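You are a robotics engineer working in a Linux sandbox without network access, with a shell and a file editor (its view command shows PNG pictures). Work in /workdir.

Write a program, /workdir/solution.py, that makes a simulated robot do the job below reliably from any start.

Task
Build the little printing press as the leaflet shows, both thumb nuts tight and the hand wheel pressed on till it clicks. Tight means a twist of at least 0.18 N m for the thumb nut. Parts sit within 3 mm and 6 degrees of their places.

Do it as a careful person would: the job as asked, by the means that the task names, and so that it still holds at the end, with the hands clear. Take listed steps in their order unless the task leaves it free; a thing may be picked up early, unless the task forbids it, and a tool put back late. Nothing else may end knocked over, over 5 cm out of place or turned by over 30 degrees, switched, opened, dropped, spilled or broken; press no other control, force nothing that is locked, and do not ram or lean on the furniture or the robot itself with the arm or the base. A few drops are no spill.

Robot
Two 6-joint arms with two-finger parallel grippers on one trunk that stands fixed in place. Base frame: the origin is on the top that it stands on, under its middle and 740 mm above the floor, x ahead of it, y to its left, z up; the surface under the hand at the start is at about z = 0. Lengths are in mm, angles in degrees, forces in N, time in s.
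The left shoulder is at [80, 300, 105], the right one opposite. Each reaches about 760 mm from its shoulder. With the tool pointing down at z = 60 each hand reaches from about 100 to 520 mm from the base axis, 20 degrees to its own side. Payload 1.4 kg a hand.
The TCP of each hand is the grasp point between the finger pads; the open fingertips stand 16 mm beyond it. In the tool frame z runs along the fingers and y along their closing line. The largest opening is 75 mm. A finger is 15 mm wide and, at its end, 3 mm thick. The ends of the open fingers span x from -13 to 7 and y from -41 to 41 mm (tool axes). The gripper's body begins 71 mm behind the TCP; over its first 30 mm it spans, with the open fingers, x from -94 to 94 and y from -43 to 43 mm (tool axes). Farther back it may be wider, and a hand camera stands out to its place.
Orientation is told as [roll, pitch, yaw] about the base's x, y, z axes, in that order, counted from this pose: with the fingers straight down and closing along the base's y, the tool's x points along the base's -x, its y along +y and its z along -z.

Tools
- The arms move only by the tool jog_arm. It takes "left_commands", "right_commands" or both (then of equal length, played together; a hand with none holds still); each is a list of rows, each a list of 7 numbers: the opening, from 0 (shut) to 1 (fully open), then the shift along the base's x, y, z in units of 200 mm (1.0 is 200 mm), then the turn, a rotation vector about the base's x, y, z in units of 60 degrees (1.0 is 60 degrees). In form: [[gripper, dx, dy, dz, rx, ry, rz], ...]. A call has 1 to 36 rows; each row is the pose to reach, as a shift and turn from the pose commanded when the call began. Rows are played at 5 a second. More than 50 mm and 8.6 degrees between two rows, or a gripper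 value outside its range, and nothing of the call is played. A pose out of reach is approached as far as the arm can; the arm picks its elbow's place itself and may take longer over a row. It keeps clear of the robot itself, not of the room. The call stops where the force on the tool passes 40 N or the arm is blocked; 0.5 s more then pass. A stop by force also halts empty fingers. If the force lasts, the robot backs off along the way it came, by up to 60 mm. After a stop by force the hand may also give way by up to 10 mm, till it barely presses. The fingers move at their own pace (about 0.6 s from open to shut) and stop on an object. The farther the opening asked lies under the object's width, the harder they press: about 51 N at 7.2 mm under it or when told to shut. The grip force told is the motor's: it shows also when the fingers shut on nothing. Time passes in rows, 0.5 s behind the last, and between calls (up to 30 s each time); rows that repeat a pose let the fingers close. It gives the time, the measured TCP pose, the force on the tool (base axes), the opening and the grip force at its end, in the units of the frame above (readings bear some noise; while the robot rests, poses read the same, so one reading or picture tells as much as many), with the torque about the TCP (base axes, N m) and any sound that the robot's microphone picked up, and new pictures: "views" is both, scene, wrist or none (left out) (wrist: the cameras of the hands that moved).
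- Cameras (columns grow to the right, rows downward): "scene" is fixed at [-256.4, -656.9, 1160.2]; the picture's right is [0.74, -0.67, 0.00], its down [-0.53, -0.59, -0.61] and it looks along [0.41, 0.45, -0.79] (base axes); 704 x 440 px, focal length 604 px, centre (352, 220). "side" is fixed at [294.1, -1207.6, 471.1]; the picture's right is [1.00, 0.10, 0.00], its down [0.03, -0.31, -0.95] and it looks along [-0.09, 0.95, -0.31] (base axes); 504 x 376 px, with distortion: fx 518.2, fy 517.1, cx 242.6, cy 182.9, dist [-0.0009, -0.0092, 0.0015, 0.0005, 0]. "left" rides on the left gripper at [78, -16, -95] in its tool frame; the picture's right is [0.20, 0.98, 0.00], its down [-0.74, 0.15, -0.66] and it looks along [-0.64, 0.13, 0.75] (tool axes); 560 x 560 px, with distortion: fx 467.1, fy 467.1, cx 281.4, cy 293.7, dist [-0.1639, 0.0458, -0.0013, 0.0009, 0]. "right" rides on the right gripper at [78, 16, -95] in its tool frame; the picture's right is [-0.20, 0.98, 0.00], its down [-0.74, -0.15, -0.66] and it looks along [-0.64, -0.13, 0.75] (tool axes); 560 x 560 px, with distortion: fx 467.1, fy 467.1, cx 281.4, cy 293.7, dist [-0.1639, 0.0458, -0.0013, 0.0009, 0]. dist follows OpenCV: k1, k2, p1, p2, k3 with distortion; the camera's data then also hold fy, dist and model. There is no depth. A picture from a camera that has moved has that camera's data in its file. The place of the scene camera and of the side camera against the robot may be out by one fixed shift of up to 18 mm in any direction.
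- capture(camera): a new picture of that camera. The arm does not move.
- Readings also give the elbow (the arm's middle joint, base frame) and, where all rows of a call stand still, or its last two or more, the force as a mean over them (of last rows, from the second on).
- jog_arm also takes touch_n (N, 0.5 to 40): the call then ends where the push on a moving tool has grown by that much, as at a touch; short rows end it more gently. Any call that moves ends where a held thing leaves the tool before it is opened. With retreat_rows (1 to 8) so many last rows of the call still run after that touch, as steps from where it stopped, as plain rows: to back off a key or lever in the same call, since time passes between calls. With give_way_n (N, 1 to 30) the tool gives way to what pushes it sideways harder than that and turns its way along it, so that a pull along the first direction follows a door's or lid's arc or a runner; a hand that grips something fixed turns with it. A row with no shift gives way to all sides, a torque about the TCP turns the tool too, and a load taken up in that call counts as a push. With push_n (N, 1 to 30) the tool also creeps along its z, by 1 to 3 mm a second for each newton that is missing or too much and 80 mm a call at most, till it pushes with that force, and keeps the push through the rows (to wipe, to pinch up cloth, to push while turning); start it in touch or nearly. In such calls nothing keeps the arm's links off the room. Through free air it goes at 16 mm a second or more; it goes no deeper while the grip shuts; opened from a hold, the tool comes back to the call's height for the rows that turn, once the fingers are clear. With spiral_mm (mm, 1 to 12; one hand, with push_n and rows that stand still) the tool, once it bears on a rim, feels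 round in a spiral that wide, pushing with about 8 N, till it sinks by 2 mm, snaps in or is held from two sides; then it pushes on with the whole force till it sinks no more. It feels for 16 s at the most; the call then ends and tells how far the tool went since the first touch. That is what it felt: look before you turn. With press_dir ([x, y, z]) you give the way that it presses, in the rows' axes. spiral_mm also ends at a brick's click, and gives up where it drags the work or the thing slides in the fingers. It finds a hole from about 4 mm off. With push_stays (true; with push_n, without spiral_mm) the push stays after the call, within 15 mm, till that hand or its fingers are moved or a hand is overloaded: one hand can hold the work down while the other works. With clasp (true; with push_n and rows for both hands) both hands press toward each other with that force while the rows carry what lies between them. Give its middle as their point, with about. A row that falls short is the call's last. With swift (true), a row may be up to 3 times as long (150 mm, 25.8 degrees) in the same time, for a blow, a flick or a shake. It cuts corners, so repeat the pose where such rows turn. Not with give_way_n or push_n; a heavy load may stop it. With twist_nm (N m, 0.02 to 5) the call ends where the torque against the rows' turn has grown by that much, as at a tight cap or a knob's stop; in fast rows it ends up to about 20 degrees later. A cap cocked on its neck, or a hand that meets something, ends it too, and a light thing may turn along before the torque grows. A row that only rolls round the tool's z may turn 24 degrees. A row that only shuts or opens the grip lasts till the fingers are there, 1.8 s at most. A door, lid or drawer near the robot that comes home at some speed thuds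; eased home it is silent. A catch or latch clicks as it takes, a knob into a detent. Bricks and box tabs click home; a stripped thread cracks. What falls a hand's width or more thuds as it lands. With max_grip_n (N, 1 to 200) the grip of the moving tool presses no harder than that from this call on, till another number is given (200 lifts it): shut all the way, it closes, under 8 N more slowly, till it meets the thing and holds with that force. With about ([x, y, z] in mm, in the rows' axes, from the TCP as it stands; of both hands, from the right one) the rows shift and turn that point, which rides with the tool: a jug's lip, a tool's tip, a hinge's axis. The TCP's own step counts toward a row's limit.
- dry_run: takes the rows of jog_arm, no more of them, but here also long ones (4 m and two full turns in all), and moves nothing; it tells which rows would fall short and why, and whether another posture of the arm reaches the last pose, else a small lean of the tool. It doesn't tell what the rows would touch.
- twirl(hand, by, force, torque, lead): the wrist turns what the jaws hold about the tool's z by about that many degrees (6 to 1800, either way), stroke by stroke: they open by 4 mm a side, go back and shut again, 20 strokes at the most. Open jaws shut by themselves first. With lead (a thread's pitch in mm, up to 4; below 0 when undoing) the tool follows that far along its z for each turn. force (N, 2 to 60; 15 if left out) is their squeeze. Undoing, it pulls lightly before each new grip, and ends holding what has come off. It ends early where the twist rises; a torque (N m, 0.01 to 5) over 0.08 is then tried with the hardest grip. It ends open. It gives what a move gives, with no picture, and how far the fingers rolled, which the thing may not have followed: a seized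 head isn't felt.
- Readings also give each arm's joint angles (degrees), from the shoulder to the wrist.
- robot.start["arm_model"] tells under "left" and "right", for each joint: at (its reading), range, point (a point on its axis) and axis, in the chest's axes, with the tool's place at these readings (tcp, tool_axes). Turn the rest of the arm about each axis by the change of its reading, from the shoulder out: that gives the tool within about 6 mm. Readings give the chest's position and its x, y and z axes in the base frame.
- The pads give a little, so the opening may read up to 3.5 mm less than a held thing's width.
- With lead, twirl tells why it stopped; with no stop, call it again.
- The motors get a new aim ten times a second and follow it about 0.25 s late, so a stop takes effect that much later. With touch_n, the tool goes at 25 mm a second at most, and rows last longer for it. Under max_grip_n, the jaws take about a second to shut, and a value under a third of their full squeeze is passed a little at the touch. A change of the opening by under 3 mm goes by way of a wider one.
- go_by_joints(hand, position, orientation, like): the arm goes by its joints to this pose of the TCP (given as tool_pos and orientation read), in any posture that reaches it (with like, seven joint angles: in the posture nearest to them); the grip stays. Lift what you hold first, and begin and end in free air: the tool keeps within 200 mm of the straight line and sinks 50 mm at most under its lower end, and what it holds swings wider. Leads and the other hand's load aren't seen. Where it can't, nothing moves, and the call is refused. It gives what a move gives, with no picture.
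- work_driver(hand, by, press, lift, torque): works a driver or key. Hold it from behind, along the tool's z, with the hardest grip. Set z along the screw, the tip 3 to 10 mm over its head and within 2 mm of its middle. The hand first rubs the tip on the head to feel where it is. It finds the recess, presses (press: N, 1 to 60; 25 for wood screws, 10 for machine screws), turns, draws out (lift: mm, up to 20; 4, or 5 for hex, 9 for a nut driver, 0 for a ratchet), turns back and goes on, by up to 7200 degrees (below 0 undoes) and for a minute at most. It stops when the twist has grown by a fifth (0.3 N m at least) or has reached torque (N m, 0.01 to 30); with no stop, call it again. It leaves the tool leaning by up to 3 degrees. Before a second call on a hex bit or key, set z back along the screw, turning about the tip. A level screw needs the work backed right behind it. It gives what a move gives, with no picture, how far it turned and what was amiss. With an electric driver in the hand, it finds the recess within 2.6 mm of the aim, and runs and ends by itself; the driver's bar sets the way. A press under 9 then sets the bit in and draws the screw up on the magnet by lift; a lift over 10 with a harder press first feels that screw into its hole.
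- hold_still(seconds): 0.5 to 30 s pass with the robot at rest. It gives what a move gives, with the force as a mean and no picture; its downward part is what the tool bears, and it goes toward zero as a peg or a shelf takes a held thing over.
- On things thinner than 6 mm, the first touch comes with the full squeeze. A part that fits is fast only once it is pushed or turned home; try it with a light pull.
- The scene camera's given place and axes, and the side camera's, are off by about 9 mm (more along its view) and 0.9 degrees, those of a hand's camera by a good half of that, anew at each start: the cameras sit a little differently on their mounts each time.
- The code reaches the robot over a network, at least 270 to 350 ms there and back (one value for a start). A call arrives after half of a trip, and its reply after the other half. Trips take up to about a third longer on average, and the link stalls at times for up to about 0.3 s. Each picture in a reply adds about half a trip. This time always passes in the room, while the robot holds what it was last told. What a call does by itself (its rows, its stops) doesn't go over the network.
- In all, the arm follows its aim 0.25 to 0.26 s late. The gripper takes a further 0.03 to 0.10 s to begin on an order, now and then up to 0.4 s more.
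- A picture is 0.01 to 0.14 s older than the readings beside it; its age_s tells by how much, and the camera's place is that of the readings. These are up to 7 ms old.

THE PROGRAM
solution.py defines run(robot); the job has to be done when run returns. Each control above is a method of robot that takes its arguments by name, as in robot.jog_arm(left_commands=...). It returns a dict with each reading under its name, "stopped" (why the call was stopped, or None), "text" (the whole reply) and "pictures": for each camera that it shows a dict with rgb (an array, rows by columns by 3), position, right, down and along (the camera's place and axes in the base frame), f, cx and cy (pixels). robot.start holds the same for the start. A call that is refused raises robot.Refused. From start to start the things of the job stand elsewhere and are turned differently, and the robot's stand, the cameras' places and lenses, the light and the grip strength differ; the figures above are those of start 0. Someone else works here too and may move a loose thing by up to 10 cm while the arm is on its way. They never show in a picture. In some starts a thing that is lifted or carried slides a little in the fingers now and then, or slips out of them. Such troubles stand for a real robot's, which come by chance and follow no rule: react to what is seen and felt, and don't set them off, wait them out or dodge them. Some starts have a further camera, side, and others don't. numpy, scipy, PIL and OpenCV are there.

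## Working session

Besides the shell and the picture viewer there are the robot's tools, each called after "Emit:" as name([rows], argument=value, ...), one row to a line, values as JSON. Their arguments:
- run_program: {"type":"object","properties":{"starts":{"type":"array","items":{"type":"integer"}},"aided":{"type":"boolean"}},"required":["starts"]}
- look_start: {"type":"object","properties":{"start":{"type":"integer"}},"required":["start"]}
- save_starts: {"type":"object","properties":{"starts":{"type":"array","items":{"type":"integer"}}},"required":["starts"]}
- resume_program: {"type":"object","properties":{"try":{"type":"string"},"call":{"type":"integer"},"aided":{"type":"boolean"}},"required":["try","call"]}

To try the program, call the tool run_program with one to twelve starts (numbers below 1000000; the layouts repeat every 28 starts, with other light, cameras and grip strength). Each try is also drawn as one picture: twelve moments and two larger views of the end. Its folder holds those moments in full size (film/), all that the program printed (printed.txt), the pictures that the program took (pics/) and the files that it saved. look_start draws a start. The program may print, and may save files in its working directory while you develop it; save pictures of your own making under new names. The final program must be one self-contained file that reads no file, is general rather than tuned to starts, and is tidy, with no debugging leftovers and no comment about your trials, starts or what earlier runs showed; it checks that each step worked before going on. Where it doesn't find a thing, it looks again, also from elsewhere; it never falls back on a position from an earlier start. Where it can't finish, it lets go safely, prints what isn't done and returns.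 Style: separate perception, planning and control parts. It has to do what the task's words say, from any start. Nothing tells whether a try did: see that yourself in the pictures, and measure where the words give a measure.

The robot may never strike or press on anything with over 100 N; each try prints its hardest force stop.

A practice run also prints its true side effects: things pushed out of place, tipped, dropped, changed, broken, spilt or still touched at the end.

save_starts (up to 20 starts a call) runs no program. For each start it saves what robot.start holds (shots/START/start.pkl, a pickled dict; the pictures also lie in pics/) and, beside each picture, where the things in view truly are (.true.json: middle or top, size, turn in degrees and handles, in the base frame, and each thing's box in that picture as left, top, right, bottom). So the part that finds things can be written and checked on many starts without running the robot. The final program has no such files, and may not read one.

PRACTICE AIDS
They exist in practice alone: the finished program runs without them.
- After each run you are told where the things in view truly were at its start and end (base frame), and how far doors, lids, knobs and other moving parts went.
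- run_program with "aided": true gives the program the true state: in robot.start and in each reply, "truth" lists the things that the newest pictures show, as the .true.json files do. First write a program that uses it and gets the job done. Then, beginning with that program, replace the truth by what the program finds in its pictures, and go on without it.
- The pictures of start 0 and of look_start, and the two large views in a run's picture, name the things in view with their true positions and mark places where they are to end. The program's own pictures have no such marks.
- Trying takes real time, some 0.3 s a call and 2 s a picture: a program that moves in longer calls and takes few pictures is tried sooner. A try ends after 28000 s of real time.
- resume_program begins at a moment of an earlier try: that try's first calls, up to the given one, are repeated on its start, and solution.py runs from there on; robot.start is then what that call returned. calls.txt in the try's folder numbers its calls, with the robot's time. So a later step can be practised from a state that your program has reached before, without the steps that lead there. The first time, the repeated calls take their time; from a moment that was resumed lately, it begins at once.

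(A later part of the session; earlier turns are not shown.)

Emit:
run_program(starts=[197,204,205,198,199,203,207,213,215,219,222,212], aided=true)

```text
start 197: the program ran to its end; ended at 2450 s after 882 calls; force stops 0; side effects: none; picture: runs/036_start197/film.png
truly, at the start (base frame, mm): press frame middle [211.0, 137.0, 73.0], turned 179.0 degrees; brass lower bearing middle [334.0, 54.0, 18.0], turned 138.0 degrees; white upper bearing middle [224.0, -132.0, 26.0], turned -158.0 degrees; brass lower bearing middle [483.0, 34.0, 18.0], turned -68.0 degrees; white upper bearing middle [550.0, -228.0, 26.0], turned 146.0 degrees; steel roller middle [266.0, 316.0, 22.0], turned -179.0 degrees; black rubber roller middle [277.0, -94.0, 22.0], turned -179.0 degrees; press bed middle [355.0, 529.0, 23.0], turned -143.0 degrees; red felt pad middle [413.0, 374.0, 16.0], turned -89.0 degrees; teal top bridge middle [458.0, -215.0, 18.0], turned -89.0 degrees; thumb nut middle [401.0, 157.0, 14.0], turned -176.0 degrees; thumb nut middle [500.0, -13.0, 14.0], turned 94.0 degrees; red hand wheel middle [335.0, -264.0, 33.0], turned 1.0 degrees; grey work board middle [459.0, 121.0, 7.0], turned -89.0 degrees; yellow t-shirt middle [351.0, -539.0, 33.0]; leaflet middle [618.0, 125.0, 139.0], turned -89.0 degrees
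truly, at the end (base frame, mm): press frame middle [212.0, 138.0, 73.0], turned 179.0 degrees; brass lower bearing middle [167.0, 139.0, 41.0], turned 178.0 degrees; white upper bearing middle [166.0, 139.0, 103.0], turned 179.0 degrees; brass lower bearing middle [259.0, 137.0, 42.0], turned 179.0 degrees; white upper bearing middle [258.0, 137.0, 103.0], turned 179.0 degrees; steel roller middle [213.0, 138.0, 47.0], turned -91.0 degrees; black rubber roller middle [202.0, 138.0, 89.0], turned 89.0 degrees; press bed middle [213.0, 139.0, 74.0], turned 179.0 degrees; red felt pad middle [211.0, 137.0, 71.0], turned 178.0 degrees; teal top bridge middle [212.0, 138.0, 128.0], turned 178.0 degrees; thumb nut middle [167.0, 160.0, 140.0], turned -146.0 degrees; thumb nut middle [258.0, 116.0, 140.0], turned 120.0 degrees; red hand wheel middle [137.0, 139.0, 89.0], turned -65.0 degrees; yellow t-shirt middle [351.0, -539.0, 33.0]; grey work board middle [460.0, 121.0, 7.0], turned -89.0 degrees

start 204: the program ran to its end; ended at 2240 s after 827 calls; force stops 0; side effects: none; picture: runs/036_start204/film.png
truly, at the start (base frame, mm): press frame middle [386.0, 177.0, 73.0], turned -56.0 degrees; brass lower bearing middle [245.0, 217.0, 18.0], turned -42.0 degrees; white upper bearing middle [217.0, -37.0, 26.0], turned 21.0 degrees; brass lower bearing middle [444.0, 0.0, 18.0], turned -51.0 degrees; white upper bearing middle [165.0, 228.0, 20.0], turned -81.0 degrees; steel roller middle [285.0, 348.0, 22.0], turned -180.0 degrees; black rubber roller middle [285.0, -62.0, 22.0], turned 180.0 degrees; press bed middle [319.0, 541.0, 24.0], turned 62.0 degrees; red felt pad middle [433.0, 403.0, 16.0], turned -90.0 degrees; teal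 top bridge middle [463.0, -187.0, 18.0], turned -90.0 degrees; thumb nut middle [205.0, 53.0, 14.0], turned -128.0 degrees; thumb nut middle [386.0, 23.0, 14.0], turned 142.0 degrees; red hand wheel middle [339.0, -233.0, 33.0], turned 0.0 degrees; grey work board middle [473.0, 148.0, 7.0], turned -90.0 degrees; leaflet middle [632.0, 148.0, 139.0], turned -90.0 degrees; yellow t-shirt middle [351.0, -589.0, 33.0]
truly, at the end (base frame, mm): press frame middle [386.0, 178.0, 73.0], turned -56.0 degrees; brass lower bearing middle [412.0, 139.0, 42.0], turned -56.0 degrees; white upper bearing middle [412.0, 139.0, 103.0], turned 124.0 degrees; brass lower bearing middle [361.0, 216.0, 42.0], turned -56.0 degrees; white upper bearing middle [361.0, 216.0, 103.0], turned -56.0 degrees; steel roller middle [387.0, 178.0, 47.0], turned 34.0 degrees; black rubber roller middle [391.0, 170.0, 89.0], turned 35.0 degrees; press bed middle [387.0, 179.0, 74.0], turned -56.0 degrees; red felt pad middle [387.0, 179.0, 71.0], turned -56.0 degrees; teal top bridge middle [386.0, 178.0, 128.0], turned -56.0 degrees; thumb nut middle [378.0, 228.0, 140.0], turned -97.0 degrees; thumb nut middle [395.0, 128.0, 140.0], turned 89.0 degrees; red hand wheel middle [427.0, 116.0, 89.0], turned 34.0 degrees; yellow t-shirt middle [351.0, -589.0, 33.0]; grey work board middle [473.0, 148.0, 7.0], turned -90.0 degrees

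start 205: the program ran to its end; ended at 2166 s after 799 calls; force stops 0; side effects: none; picture: runs/036_start205/film.png
truly, at the start (base frame, mm): press frame middle [321.0, 254.0, 73.0], turned 19.0 degrees; brass lower bearing middle [233.0, 329.0, 18.0], turned 101.0 degrees; white upper bearing middle [163.0, 5.0, 26.0], turned -96.0 degrees; brass lower bearing middle [304.0, 372.0, 18.0], turned -35.0 degrees; white upper bearing middle [176.0, -260.0, 20.0], turned -99.0 degrees; steel roller middle [206.0, 488.0, 22.0], turned 2.0 degrees; black rubber roller middle [218.0, 78.0, 22.0], turned 2.0 degrees; press bed middle [190.0, 636.0, 21.0], turned 120.0 degrees; red felt pad middle [357.0, 547.0, 16.0], turned -88.0 degrees; teal top bridge middle [404.0, -42.0, 18.0], turned -88.0 degrees; thumb nut middle [488.0, -60.0, 14.0], turned -106.0 degrees; thumb nut middle [341.0, 6.0, 14.0], turned 121.0 degrees; red hand wheel middle [280.0, -92.0, 33.0], turned 2.0 degrees; grey work board middle [404.0, 293.0, 7.0], turned -88.0 degrees; leaflet middle [563.0, 297.0, 139.0], turned -88.0 degrees; yellow t-shirt middle [301.0, -489.0, 33.0]
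truly, at the end (base frame, mm): press frame middle [321.0, 255.0, 73.0], turned 19.0 degrees; brass lower bearing middle [365.0, 269.0, 42.0], turned -161.0 degrees; white upper bearing middle [365.0, 269.0, 103.0], turned 19.0 degrees; brass lower bearing middle [278.0, 240.0, 42.0], turned 19.0 degrees; white upper bearing middle [278.0, 240.0, 103.0], turned 19.0 degrees; steel roller middle [322.0, 255.0, 47.0], turned -71.0 degrees; black rubber roller middle [332.0, 258.0, 89.0], turned 110.0 degrees; press bed middle [321.0, 255.0, 74.0], turned 19.0 degrees; red felt pad middle [321.0, 254.0, 71.0], turned -162.0 degrees; teal top bridge middle [321.0, 254.0, 128.0], turned 19.0 degrees; thumb nut middle [271.0, 260.0, 140.0], turned -112.0 degrees; thumb nut middle [372.0, 249.0, 140.0], turned 175.0 degrees; red hand wheel middle [393.0, 279.0, 89.0], turned 109.0 degrees; yellow t-shirt middle [301.0, -489.0, 33.0]; grey work board middle [404.0, 293.0, 7.0], turned -88.0 degrees; leaflet middle [563.0, 298.0, 139.0], turned -88.0 degrees

start 198: the program ran to its end; ended at 2441 s after 899 calls; force stops 0; side effects: none; picture: runs/036_start198/film.png
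truly, at the start (base frame, mm): press frame middle [366.0, 300.0, 73.0], turned -172.0 degrees; brass lower bearing middle [257.0, 440.0, 18.0], turned 21.0 degrees; white upper bearing middle [142.0, 105.0, 26.0], turned -12.0 degrees; brass lower bearing middle [162.0, 237.0, 18.0], turned -170.0 degrees; white upper bearing middle [383.0, 105.0, 26.0], turned -141.0 degrees; steel roller middle [209.0, 459.0, 22.0], turned 180.0 degrees; black rubber roller middle [207.0, 49.0, 22.0], turned 180.0 degrees; press bed middle [430.0, 610.0, 22.0], turned -128.0 degrees; red felt pad middle [358.0, 513.0, 16.0], turned -90.0 degrees; teal top bridge middle [384.0, -77.0, 18.0], turned -90.0 degrees; thumb nut middle [182.0, 191.0, 14.0], turned -138.0 degrees; thumb nut middle [208.0, -165.0, 14.0], turned -155.0 degrees; red hand wheel middle [260.0, -123.0, 33.0], turned 0.0 degrees; yellow t-shirt middle [301.0, -489.0, 33.0]; grey work board middle [396.0, 258.0, 7.0], turned -90.0 degrees
truly, at the end (base frame, mm): press frame middle [365.0, 300.0, 73.0], turned -172.0 degrees; brass lower bearing middle [320.0, 294.0, 42.0], turned -172.0 degrees; white upper bearing middle [411.0, 306.0, 103.0], turned -172.0 degrees; brass lower bearing middle [411.0, 306.0, 42.0], turned 8.0 degrees; white upper bearing middle [320.0, 294.0, 103.0], turned -172.0 degrees; steel roller middle [367.0, 300.0, 47.0], turned 98.0 degrees; black rubber roller middle [356.0, 298.0, 89.0], turned 97.0 degrees; press bed middle [365.0, 300.0, 74.0], turned -171.0 degrees; red felt pad middle [364.0, 300.0, 71.0], turned -172.0 degrees; teal top bridge middle [365.0, 299.0, 128.0], turned 8.0 degrees; thumb nut middle [317.0, 314.0, 140.0], turned -174.0 degrees; thumb nut middle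 [414.0, 285.0, 140.0], turned -28.0 degrees; red hand wheel middle [292.0, 290.0, 89.0], turned 97.0 degrees; yellow t-shirt middle [301.0, -489.0, 33.0]; grey work board middle [396.0, 258.0, 7.0], turned -90.0 degrees; leaflet middle [555.0, 257.0, 139.0], turned -90.0 degrees

start 199: the program ran to its end; ended at 896 s after 302 calls; force stops 0; side effects: none; picture: runs/036_start199/film.png
truly, at the start (base frame, mm): press frame middle [300.0, 125.0, 73.0], turned 142.0 degrees; brass lower bearing middle [145.0, 283.0, 16.0], turned 102.0 degrees; white upper bearing middle [174.0, 71.0, 26.0], turned 89.0 degrees; brass lower bearing middle [448.0, 120.0, 18.0], turned 101.0 degrees; white upper bearing middle [322.0, -244.0, 26.0], turned -102.0 degrees; steel roller middle [231.0, 293.0, 22.0], turned -177.0 degrees; black rubber roller middle [253.0, -116.0, 22.0], turned -177.0 degrees; press bed middle [370.0, 495.0, 24.0], turned 140.0 degrees; red felt pad middle [377.0, 356.0, 16.0], turned -87.0 degrees; teal top bridge middle [437.0, -232.0, 18.0], turned -87.0 degrees; thumb nut middle [397.0, -105.0, 14.0], turned -10.0 degrees; thumb nut middle [218.0, -225.0, 14.0], turned -134.0 degrees; red hand wheel middle [316.0, -284.0, 33.0], turned 3.0 degrees; grey work board middle [430.0, 104.0, 7.0], turned -87.0 degrees; leaflet middle [588.0, 112.0, 139.0], turned -87.0 degrees; yellow t-shirt middle [351.0, -689.0, 33.0]
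truly, at the end (base frame, mm): press frame middle [300.0, 125.0, 73.0], turned 142.0 degrees; brass lower bearing middle [116.0, 332.0, 12.0], turned 57.0 degrees; white upper bearing middle [174.0, 71.0, 26.0], turned 89.0 degrees; brass lower bearing middle [263.0, 153.0, 42.0], turned 142.0 degrees; white upper bearing middle [322.0, -244.0, 26.0], turned -102.0 degrees; steel roller middle [201.0, 477.0, 22.0], turned -57.0 degrees; black rubber roller middle [253.0, -116.0, 22.0], turned -177.0 degrees; press bed middle [369.0, 495.0, 24.0], turned 140.0 degrees; red felt pad middle [377.0, 356.0, 16.0], turned -87.0 degrees; teal top bridge middle [437.0, -232.0, 18.0], turned -87.0 degrees; thumb nut middle [397.0, -105.0, 14.0], turned -10.0 degrees; thumb nut middle [218.0, -225.0, 14.0], turned -134.0 degrees; red hand wheel middle [316.0, -284.0, 33.0], turned 3.0 degrees; yellow t-shirt middle [351.0, -689.0, 33.0]; grey work board middle [430.0, 104.0, 7.0], turned -87.0 degrees

start 203: the program ran to its end; ended at 3005 s after 1053 calls; force stops 0; side effects: none; picture: runs/036_start203/film.png
truly, at the start (base frame, mm): press frame middle [320.0, 105.0, 73.0], turned 12.0 degrees; brass lower bearing middle [496.0, 245.0, 18.0], turned -23.0 degrees; white upper bearing middle [316.0, -242.0, 26.0], turned 11.0 degrees; brass lower bearing middle [406.0, 295.0, 18.0], turned 138.0 degrees; white upper bearing middle [137.0, 110.0, 20.0], turned -9.0 degrees; steel roller middle [285.0, 298.0, 22.0], turned -180.0 degrees; black rubber roller middle [285.0, -112.0, 22.0], turned 180.0 degrees; press bed middle [398.0, 519.0, 22.0], turned 66.0 degrees; red felt pad middle [433.0, 353.0, 16.0], turned -90.0 degrees;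 teal top bridge middle [463.0, -237.0, 18.0], turned -90.0 degrees; thumb nut middle [454.0, -347.0, 14.0], turned 153.0 degrees; thumb nut middle [359.0, -201.0, 14.0], turned -52.0 degrees; red hand wheel middle [339.0, -283.0, 33.0], turned 0.0 degrees; grey work board middle [473.0, 98.0, 7.0], turned -90.0 degrees; leaflet middle [632.0, 98.0, 139.0], turned -90.0 degrees; yellow t-shirt middle [351.0, -639.0, 33.0]
truly, at the end (base frame, mm): press frame middle [320.0, 105.0, 73.0], turned 12.0 degrees; brass lower bearing middle [275.0, 96.0, 42.0], turned -169.0 degrees; white upper bearing middle [275.0, 96.0, 103.0], turned 12.0 degrees; brass lower bearing middle [365.0, 114.0, 42.0], turned 11.0 degrees; white upper bearing middle [365.0, 115.0, 103.0], turned 12.0 degrees; steel roller middle [320.0, 105.0, 47.0], turned 101.0 degrees; black rubber roller middle [331.0, 107.0, 89.0], turned -78.0 degrees; press bed middle [321.0, 106.0, 74.0], turned 12.0 degrees; red felt pad middle [321.0, 105.0, 71.0], turned -169.0 degrees; teal top bridge middle [320.0, 104.0, 128.0], turned -168.0 degrees; thumb nut middle [271.0, 116.0, 140.0], turned -152.0 degrees; thumb nut middle [369.0, 94.0, 140.0], turned -102.0 degrees; red hand wheel middle [394.0, 121.0, 89.0], turned 102.0 degrees; yellow t-shirt middle [351.0, -639.0, 33.0]; grey work board middle [473.0, 98.0, 7.0], turned -90.0 degrees

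start 207: the program ran to its end; ended at 2044 s after 747 calls; force stops 0; side effects: none; picture: runs/036_start207/film.png
truly, at the start (base frame, mm): press frame middle [294.0, 201.0, 73.0], turned 58.0 degrees; brass lower bearing middle [503.0, 350.0, 18.0], turned -113.0 degrees; white upper bearing middle [525.0, -75.0, 26.0], turned -112.0 degrees; brass lower bearing middle [368.0, 369.0, 18.0], turned -99.0 degrees; white upper bearing middle [318.0, -303.0, 23.0], turned 169.0 degrees; steel roller middle [291.0, 373.0, 22.0], turned 180.0 degrees; black rubber roller middle [291.0, -37.0, 22.0], turned 180.0 degrees; press bed middle [479.0, 498.0, 24.0], turned 88.0 degrees; red felt pad middle [439.0, 428.0, 16.0], turned -90.0 degrees; teal top bridge middle [469.0, -162.0, 18.0], turned -90.0 degrees; thumb nut middle [137.0, -59.0, 8.0], turned 155.0 degrees; thumb nut middle [274.0, -193.0, 14.0], turned 77.0 degrees; red hand wheel middle [345.0, -208.0, 33.0], turned 0.0 degrees; grey work board middle [479.0, 173.0, 7.0], turned -90.0 degrees; leaflet middle [638.0, 173.0, 139.0], turned -90.0 degrees; yellow t-shirt middle [351.0, -589.0, 33.0]
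truly, at the end (base frame, mm): press frame middle [294.0, 202.0, 73.0], turned 58.0 degrees; brass lower bearing middle [318.0, 241.0, 42.0], turned -122.0 degrees; white upper bearing middle [269.0, 163.0, 103.0], turned -122.0 degrees; brass lower bearing middle [269.0, 163.0, 42.0], turned -122.0 degrees; white upper bearing middle [318.0, 241.0, 103.0], turned 58.0 degrees; steel roller middle [293.0, 201.0, 47.0], turned -32.0 degrees; black rubber roller middle [299.0, 211.0, 89.0], turned -32.0 degrees; press bed middle [293.0, 203.0, 74.0], turned -122.0 degrees; red felt pad middle [294.0, 202.0, 71.0], turned -122.0 degrees; teal top bridge middle [294.0, 201.0, 128.0], turned -122.0 degrees; thumb nut middle [336.0, 230.0, 140.0], turned -163.0 degrees; thumb nut middle [251.0, 174.0, 140.0], turned 100.0 degrees; red hand wheel middle [333.0, 266.0, 89.0], turned 149.0 degrees; yellow t-shirt middle [351.0, -589.0, 33.0]; grey work board middle [479.0, 173.0, 7.0], turned -90.0 degrees

start 213: the program ran to its end; ended at 2411 s after 925 calls; force stops 0; side effects: none; picture: runs/036_start213/film.png
truly, at the start (base frame, mm): press frame middle [329.0, 161.0, 73.0], turned -94.0 degrees; brass lower bearing middle [455.0, 260.0, 18.0], turned 53.0 degrees; white upper bearing middle [470.0, 197.0, 26.0], turned -10.0 degrees; brass lower bearing middle [424.0, 105.0, 18.0], turned -28.0 degrees; white upper bearing middle [461.0, 154.0, 26.0], turned 110.0 degrees; steel roller middle [265.0, 365.0, 22.0], turned 176.0 degrees; black rubber roller middle [237.0, -44.0, 22.0], turned 176.0 degrees; press bed middle [456.0, 595.0, 21.0], turned -143.0 degrees; red felt pad middle [417.0, 410.0, 16.0], turned -94.0 degrees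; teal top bridge middle [406.0, -180.0, 18.0], turned -94.0 degrees; thumb nut middle [158.0, 234.0, 8.0], turned -119.0 degrees; thumb nut middle [188.0, 133.0, 14.0], turned 77.0 degrees; red hand wheel middle [279.0, -218.0, 33.0], turned -4.0 degrees; grey work board middle [439.0, 153.0, 7.0], turned -94.0 degrees; yellow t-shirt middle [351.0, -489.0, 33.0]; leaflet middle [598.0, 142.0, 139.0], turned -94.0 degrees
truly, at the end (base frame, mm): press frame middle [329.0, 163.0, 73.0], turned -94.0 degrees; white upper bearing middle [326.0, 117.0, 103.0], turned 86.0 degrees; brass lower bearing middle [327.0, 117.0, 42.0], turned -94.0 degrees; white upper bearing middle [332.0, 208.0, 103.0], turned -94.0 degrees; steel roller middle [330.0, 163.0, 47.0], turned -4.0 degrees; black rubber roller middle [328.0, 152.0, 89.0], turned -3.0 degrees; press bed middle [331.0, 164.0, 74.0], turned 86.0 degrees; red felt pad middle [330.0, 162.0, 71.0], turned -94.0 degrees; teal top bridge middle [329.0, 162.0, 128.0], turned -94.0 degrees; thumb nut middle [305.0, 118.0, 140.0], turned -47.0 degrees; thumb nut middle [354.0, 207.0, 140.0], turned 35.0 degrees; red hand wheel middle [323.0, 87.0, 89.0], turned -4.0 degrees; yellow t-shirt middle [351.0, -489.0, 33.0]; grey work board middle [439.0, 154.0, 7.0], turned -94.0 degrees; leaflet middle [598.0, 143.0, 139.0], turned -94.0 degrees

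start 215: the program ran to its end; ended at 2184 s after 808 calls; force stops 0; side effects: none; picture: runs/036_start215/film.png
truly, at the start (base frame, mm): press frame middle [380.0, 81.0, 73.0], turned 16.0 degrees; brass lower bearing middle [210.0, 155.0, 18.0], turned 164.0 degrees; white upper bearing middle [43.0, 111.0, 20.0], turned -121.0 degrees; brass lower bearing middle [160.0, 433.0, 18.0], turned 80.0 degrees; white upper bearing middle [206.0, -122.0, 26.0], turned 133.0 degrees; steel roller middle [235.0, 398.0, 22.0], turned 180.0 degrees; black rubber roller middle [235.0, -12.0, 22.0], turned 180.0 degrees; press bed middle [316.0, 611.0, 22.0], turned 167.0 degrees; red felt pad middle [383.0, 453.0, 16.0], turned -90.0 degrees; teal top bridge middle [413.0, -137.0, 18.0], turned -90.0 degrees; thumb nut middle [156.0, 95.0, 14.0], turned 6.0 degrees; thumb nut middle [185.0, -9.0, 14.0], turned 97.0 degrees; red hand wheel middle [289.0, -183.0, 33.0], turned 0.0 degrees; grey work board middle [423.0, 198.0, 7.0], turned -90.0 degrees; leaflet middle [582.0, 198.0, 139.0], turned -90.0 degrees
truly, at the end (base frame, mm): press frame middle [379.0, 81.0, 73.0], turned 15.0 degrees; brass lower bearing middle [423.0, 93.0, 42.0], turned -165.0 degrees; white upper bearing middle [424.0, 93.0, 103.0], turned -165.0 degrees; white upper bearing middle [335.0, 69.0, 103.0], turned -165.0 degrees; steel roller middle [379.0, 80.0, 47.0], turned 105.0 degrees; black rubber roller middle [389.0, 83.0, 89.0], turned -76.0 degrees; press bed middle [378.0, 80.0, 74.0], turned -165.0 degrees; red felt pad middle [379.0, 80.0, 71.0], turned -164.0 degrees; teal top bridge middle [379.0, 80.0, 128.0], turned -164.0 degrees; thumb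 nut middle [429.0, 73.0, 140.0], turned 97.0 degrees; thumb nut middle [329.0, 89.0, 140.0], turned -161.0 degrees; red hand wheel middle [451.0, 100.0, 89.0], turned -75.0 degrees; yellow t-shirt middle [301.0, -539.0, 33.0]; grey work board middle [423.0, 198.0, 7.0], turned -90.0 degrees; leaflet middle [581.0, 198.0, 139.0], turned -90.0 degrees

start 219: the program ran to its end; ended at 2330 s after 888 calls; force stops 0; side effects: none; picture: runs/036_start219/film.png
truly, at the start (base frame, mm): press frame middle [413.0, 69.0, 73.0], turned 16.0 degrees; brass lower bearing middle [411.0, 258.0, 18.0], turned 153.0 degrees; white upper bearing middle [210.0, -155.0, 26.0], turned -144.0 degrees; brass lower bearing middle [266.0, 261.0, 18.0], turned 74.0 degrees; white upper bearing middle [327.0, 208.0, 26.0], turned 23.0 degrees; steel roller middle [285.0, 348.0, 22.0], turned 180.0 degrees; black rubber roller middle [285.0, -62.0, 22.0], turned 180.0 degrees; press bed middle [266.0, 496.0, 21.0], turned -95.0 degrees; red felt pad middle [433.0, 403.0, 16.0], turned -90.0 degrees; teal top bridge middle [463.0, -187.0, 18.0], turned -90.0 degrees; thumb nut middle [167.0, 130.0, 8.0], turned -62.0 degrees; thumb nut middle [341.0, -123.0, 14.0], turned 129.0 degrees; red hand wheel middle [339.0, -233.0, 33.0], turned 0.0 degrees; grey work board middle [473.0, 148.0, 7.0], turned -90.0 degrees; leaflet middle [632.0, 148.0, 139.0], turned -90.0 degrees; yellow t-shirt middle [351.0, -589.0, 33.0]
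truly, at the end (base frame, mm): press frame middle [412.0, 69.0, 73.0], turned 16.0 degrees; brass lower bearing middle [368.0, 56.0, 42.0], turned 16.0 degrees; white upper bearing middle [367.0, 57.0, 103.0], turned -164.0 degrees; brass lower bearing middle [456.0, 81.0, 42.0], turned 16.0 degrees; white upper bearing middle [456.0, 81.0, 103.0], turned 16.0 degrees; steel roller middle [412.0, 69.0, 47.0], turned -74.0 degrees; black rubber roller middle [422.0, 72.0, 89.0], turned -75.0 degrees; press bed middle [411.0, 69.0, 74.0], turned -165.0 degrees; red felt pad middle [412.0, 68.0, 71.0], turned -164.0 degrees; teal top bridge middle [412.0, 68.0, 128.0], turned -164.0 degrees; thumb nut middle [362.0, 76.0, 140.0], turned -80.0 degrees; thumb nut middle [462.0, 61.0, 140.0], turned 121.0 degrees; red hand wheel middle [484.0, 89.0, 89.0], turned 108.0 degrees; yellow t-shirt middle [351.0, -589.0, 33.0]; grey work board middle [473.0, 148.0, 7.0], turned -90.0 degrees

start 222: the program ran to its end; ended at 2254 s after 818 calls; force stops 0; side effects: none; picture: runs/036_start222/film.png
truly, at the start (base frame, mm): press frame middle [213.0, 183.0, 73.0], turned -34.0 degrees; brass lower bearing middle [444.0, 303.0, 18.0], turned -63.0 degrees; white upper bearing middle [356.0, 83.0, 26.0], turned 58.0 degrees; brass lower bearing middle [210.0, 304.0, 18.0], turned -84.0 degrees; white upper bearing middle [470.0, -232.0, 26.0], turned -89.0 degrees; steel roller middle [285.0, 398.0, 22.0], turned -180.0 degrees; black rubber roller middle [285.0, -12.0, 22.0], turned 180.0 degrees; press bed middle [374.0, 606.0, 22.0], turned -15.0 degrees; red felt pad middle [433.0, 453.0, 16.0], turned -90.0 degrees; teal top bridge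 middle [463.0, -137.0, 18.0], turned -90.0 degrees; thumb nut middle [505.0, 172.0, 14.0], turned -81.0 degrees; thumb nut middle [171.0, 2.0, 8.0], turned 99.0 degrees; red hand wheel middle [339.0, -183.0, 33.0], turned 0.0 degrees; grey work board middle [473.0, 198.0, 7.0], turned -90.0 degrees; leaflet middle [632.0, 198.0, 139.0], turned -90.0 degrees; yellow t-shirt middle [351.0, -539.0, 33.0]
truly, at the end (base frame, mm): press frame middle [213.0, 183.0, 73.0], turned -34.0 degrees; brass lower bearing middle [176.0, 209.0, 41.0], turned 146.0 degrees; white upper bearing middle [252.0, 157.0, 103.0], turned 146.0 degrees; brass lower bearing middle [252.0, 157.0, 42.0], turned -35.0 degrees; white upper bearing middle [176.0, 208.0, 103.0], turned -34.0 degrees; steel roller middle [213.0, 183.0, 47.0], turned 55.0 degrees; black rubber roller middle [221.0, 177.0, 89.0], turned -125.0 degrees; press bed middle [214.0, 182.0, 74.0], turned -35.0 degrees; red felt pad middle [214.0, 182.0, 71.0], turned -34.0 degrees; teal top bridge middle [213.0, 184.0, 128.0], turned -34.0 degrees; thumb nut middle [239.0, 139.0, 140.0], turned -57.0 degrees; thumb nut middle [187.0, 226.0, 140.0], turned 109.0 degrees; red hand wheel middle [275.0, 141.0, 89.0], turned 56.0 degrees; yellow t-shirt middle [351.0, -539.0, 33.0]; grey work board middle [473.0, 198.0, 7.0], turned -90.0 degrees

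start 212: the program ran to its end; ended at 638 s after 226 calls; force stops 0; side effects: none; picture: runs/036_start212/film.png
truly, at the start (base frame, mm): press frame middle [174.0, 188.0, 73.0], turned 177.0 degrees; brass lower bearing middle [196.0, 368.0, 18.0], turned 161.0 degrees; white upper bearing middle [414.0, 251.0, 26.0], turned -170.0 degrees; brass lower bearing middle [200.0, 460.0, 18.0], turned 48.0 degrees; white upper bearing middle [195.0, 26.0, 26.0], turned -25.0 degrees; steel roller middle [256.0, 392.0, 22.0], turned 178.0 degrees; black rubber roller middle [238.0, -18.0, 22.0], turned 178.0 degrees; press bed middle [404.0, 614.0, 22.0], turned 30.0 degrees; red felt pad middle [406.0, 441.0, 16.0], turned -92.0 degrees; teal top bridge middle [411.0, -150.0, 18.0], turned -92.0 degrees; thumb nut middle [363.0, 178.0, 14.0], turned 75.0 degrees; thumb nut middle [276.0, 236.0, 14.0], turned -40.0 degrees; red hand wheel middle [285.0, -191.0, 33.0], turned -2.0 degrees; grey work board middle [435.0, 184.0, 7.0], turned -92.0 degrees; leaflet middle [594.0, 177.0, 139.0], turned -92.0 degrees; yellow t-shirt middle [351.0, -589.0, 33.0]
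truly, at the end (base frame, mm): press frame middle [174.0, 188.0, 73.0], turned 177.0 degrees; brass lower bearing middle [220.0, 186.0, 42.0], turned -3.0 degrees; white upper bearing middle [414.0, 251.0, 26.0], turned -170.0 degrees; brass lower bearing middle [200.0, 460.0, 18.0], turned 48.0 degrees; white upper bearing middle [195.0, 26.0, 26.0], turned -25.0 degrees; steel roller middle [323.0, 324.0, 22.0], turned 28.0 degrees; black rubber roller middle [238.0, -18.0, 22.0], turned 178.0 degrees; press bed middle [404.0, 614.0, 22.0], turned 30.0 degrees; red felt pad middle [406.0, 441.0, 16.0], turned -92.0 degrees; teal top bridge middle [411.0, -150.0, 18.0], turned -92.0 degrees; thumb nut middle [363.0, 178.0, 14.0], turned 75.0 degrees; thumb nut middle [276.0, 236.0, 14.0], turned -40.0 degrees; red hand wheel middle [285.0, -191.0, 33.0], turned -2.0 degrees; yellow t-shirt middle [351.0, -589.0, 33.0]; grey work board middle [435.0, 184.0, 7.0], turned -92.0 degrees; leaflet middle [594.0, 177.0, 139.0], turned -92.0 degrees
```

```bash
cd /workdir; ls; ls runs 2>/dev/null | tail -5; ls -d */036* 2>/dev/null | head -20
```

```text
build.py
pics
runs
shots
solution.py
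src
start0
tmp
036_start212
036_start213
036_start215
036_start219
036_start222
runs/036_start197
runs/036_start198
runs/036_start199
runs/036_start203
runs/036_start204
runs/036_start205
runs/036_start207
runs/036_start212
runs/036_start213
runs/036_start215
runs/036_start219
runs/036_start222
Ctx6: Builder/Hands rewritten; tmp/full.py = instrumented full run (solution.py: full(robot[,(run,ck)])), tmp/mock1.py N smoke test.
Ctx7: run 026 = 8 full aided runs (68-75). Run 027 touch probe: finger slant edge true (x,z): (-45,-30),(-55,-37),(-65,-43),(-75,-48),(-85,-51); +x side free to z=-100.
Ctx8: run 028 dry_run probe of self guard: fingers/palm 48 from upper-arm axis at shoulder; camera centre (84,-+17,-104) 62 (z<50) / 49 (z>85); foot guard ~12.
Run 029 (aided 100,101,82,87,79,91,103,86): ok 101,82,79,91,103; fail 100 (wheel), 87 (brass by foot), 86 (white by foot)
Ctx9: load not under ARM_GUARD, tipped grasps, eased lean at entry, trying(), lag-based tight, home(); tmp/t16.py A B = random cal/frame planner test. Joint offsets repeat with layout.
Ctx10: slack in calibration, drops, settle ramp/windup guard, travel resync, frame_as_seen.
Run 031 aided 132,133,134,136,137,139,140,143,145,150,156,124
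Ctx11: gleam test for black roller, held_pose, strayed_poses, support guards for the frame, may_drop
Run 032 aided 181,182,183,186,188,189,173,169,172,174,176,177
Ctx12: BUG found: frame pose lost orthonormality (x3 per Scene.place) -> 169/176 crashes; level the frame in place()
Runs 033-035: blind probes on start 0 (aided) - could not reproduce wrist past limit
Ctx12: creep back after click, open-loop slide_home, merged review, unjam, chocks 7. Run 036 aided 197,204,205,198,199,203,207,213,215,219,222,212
```

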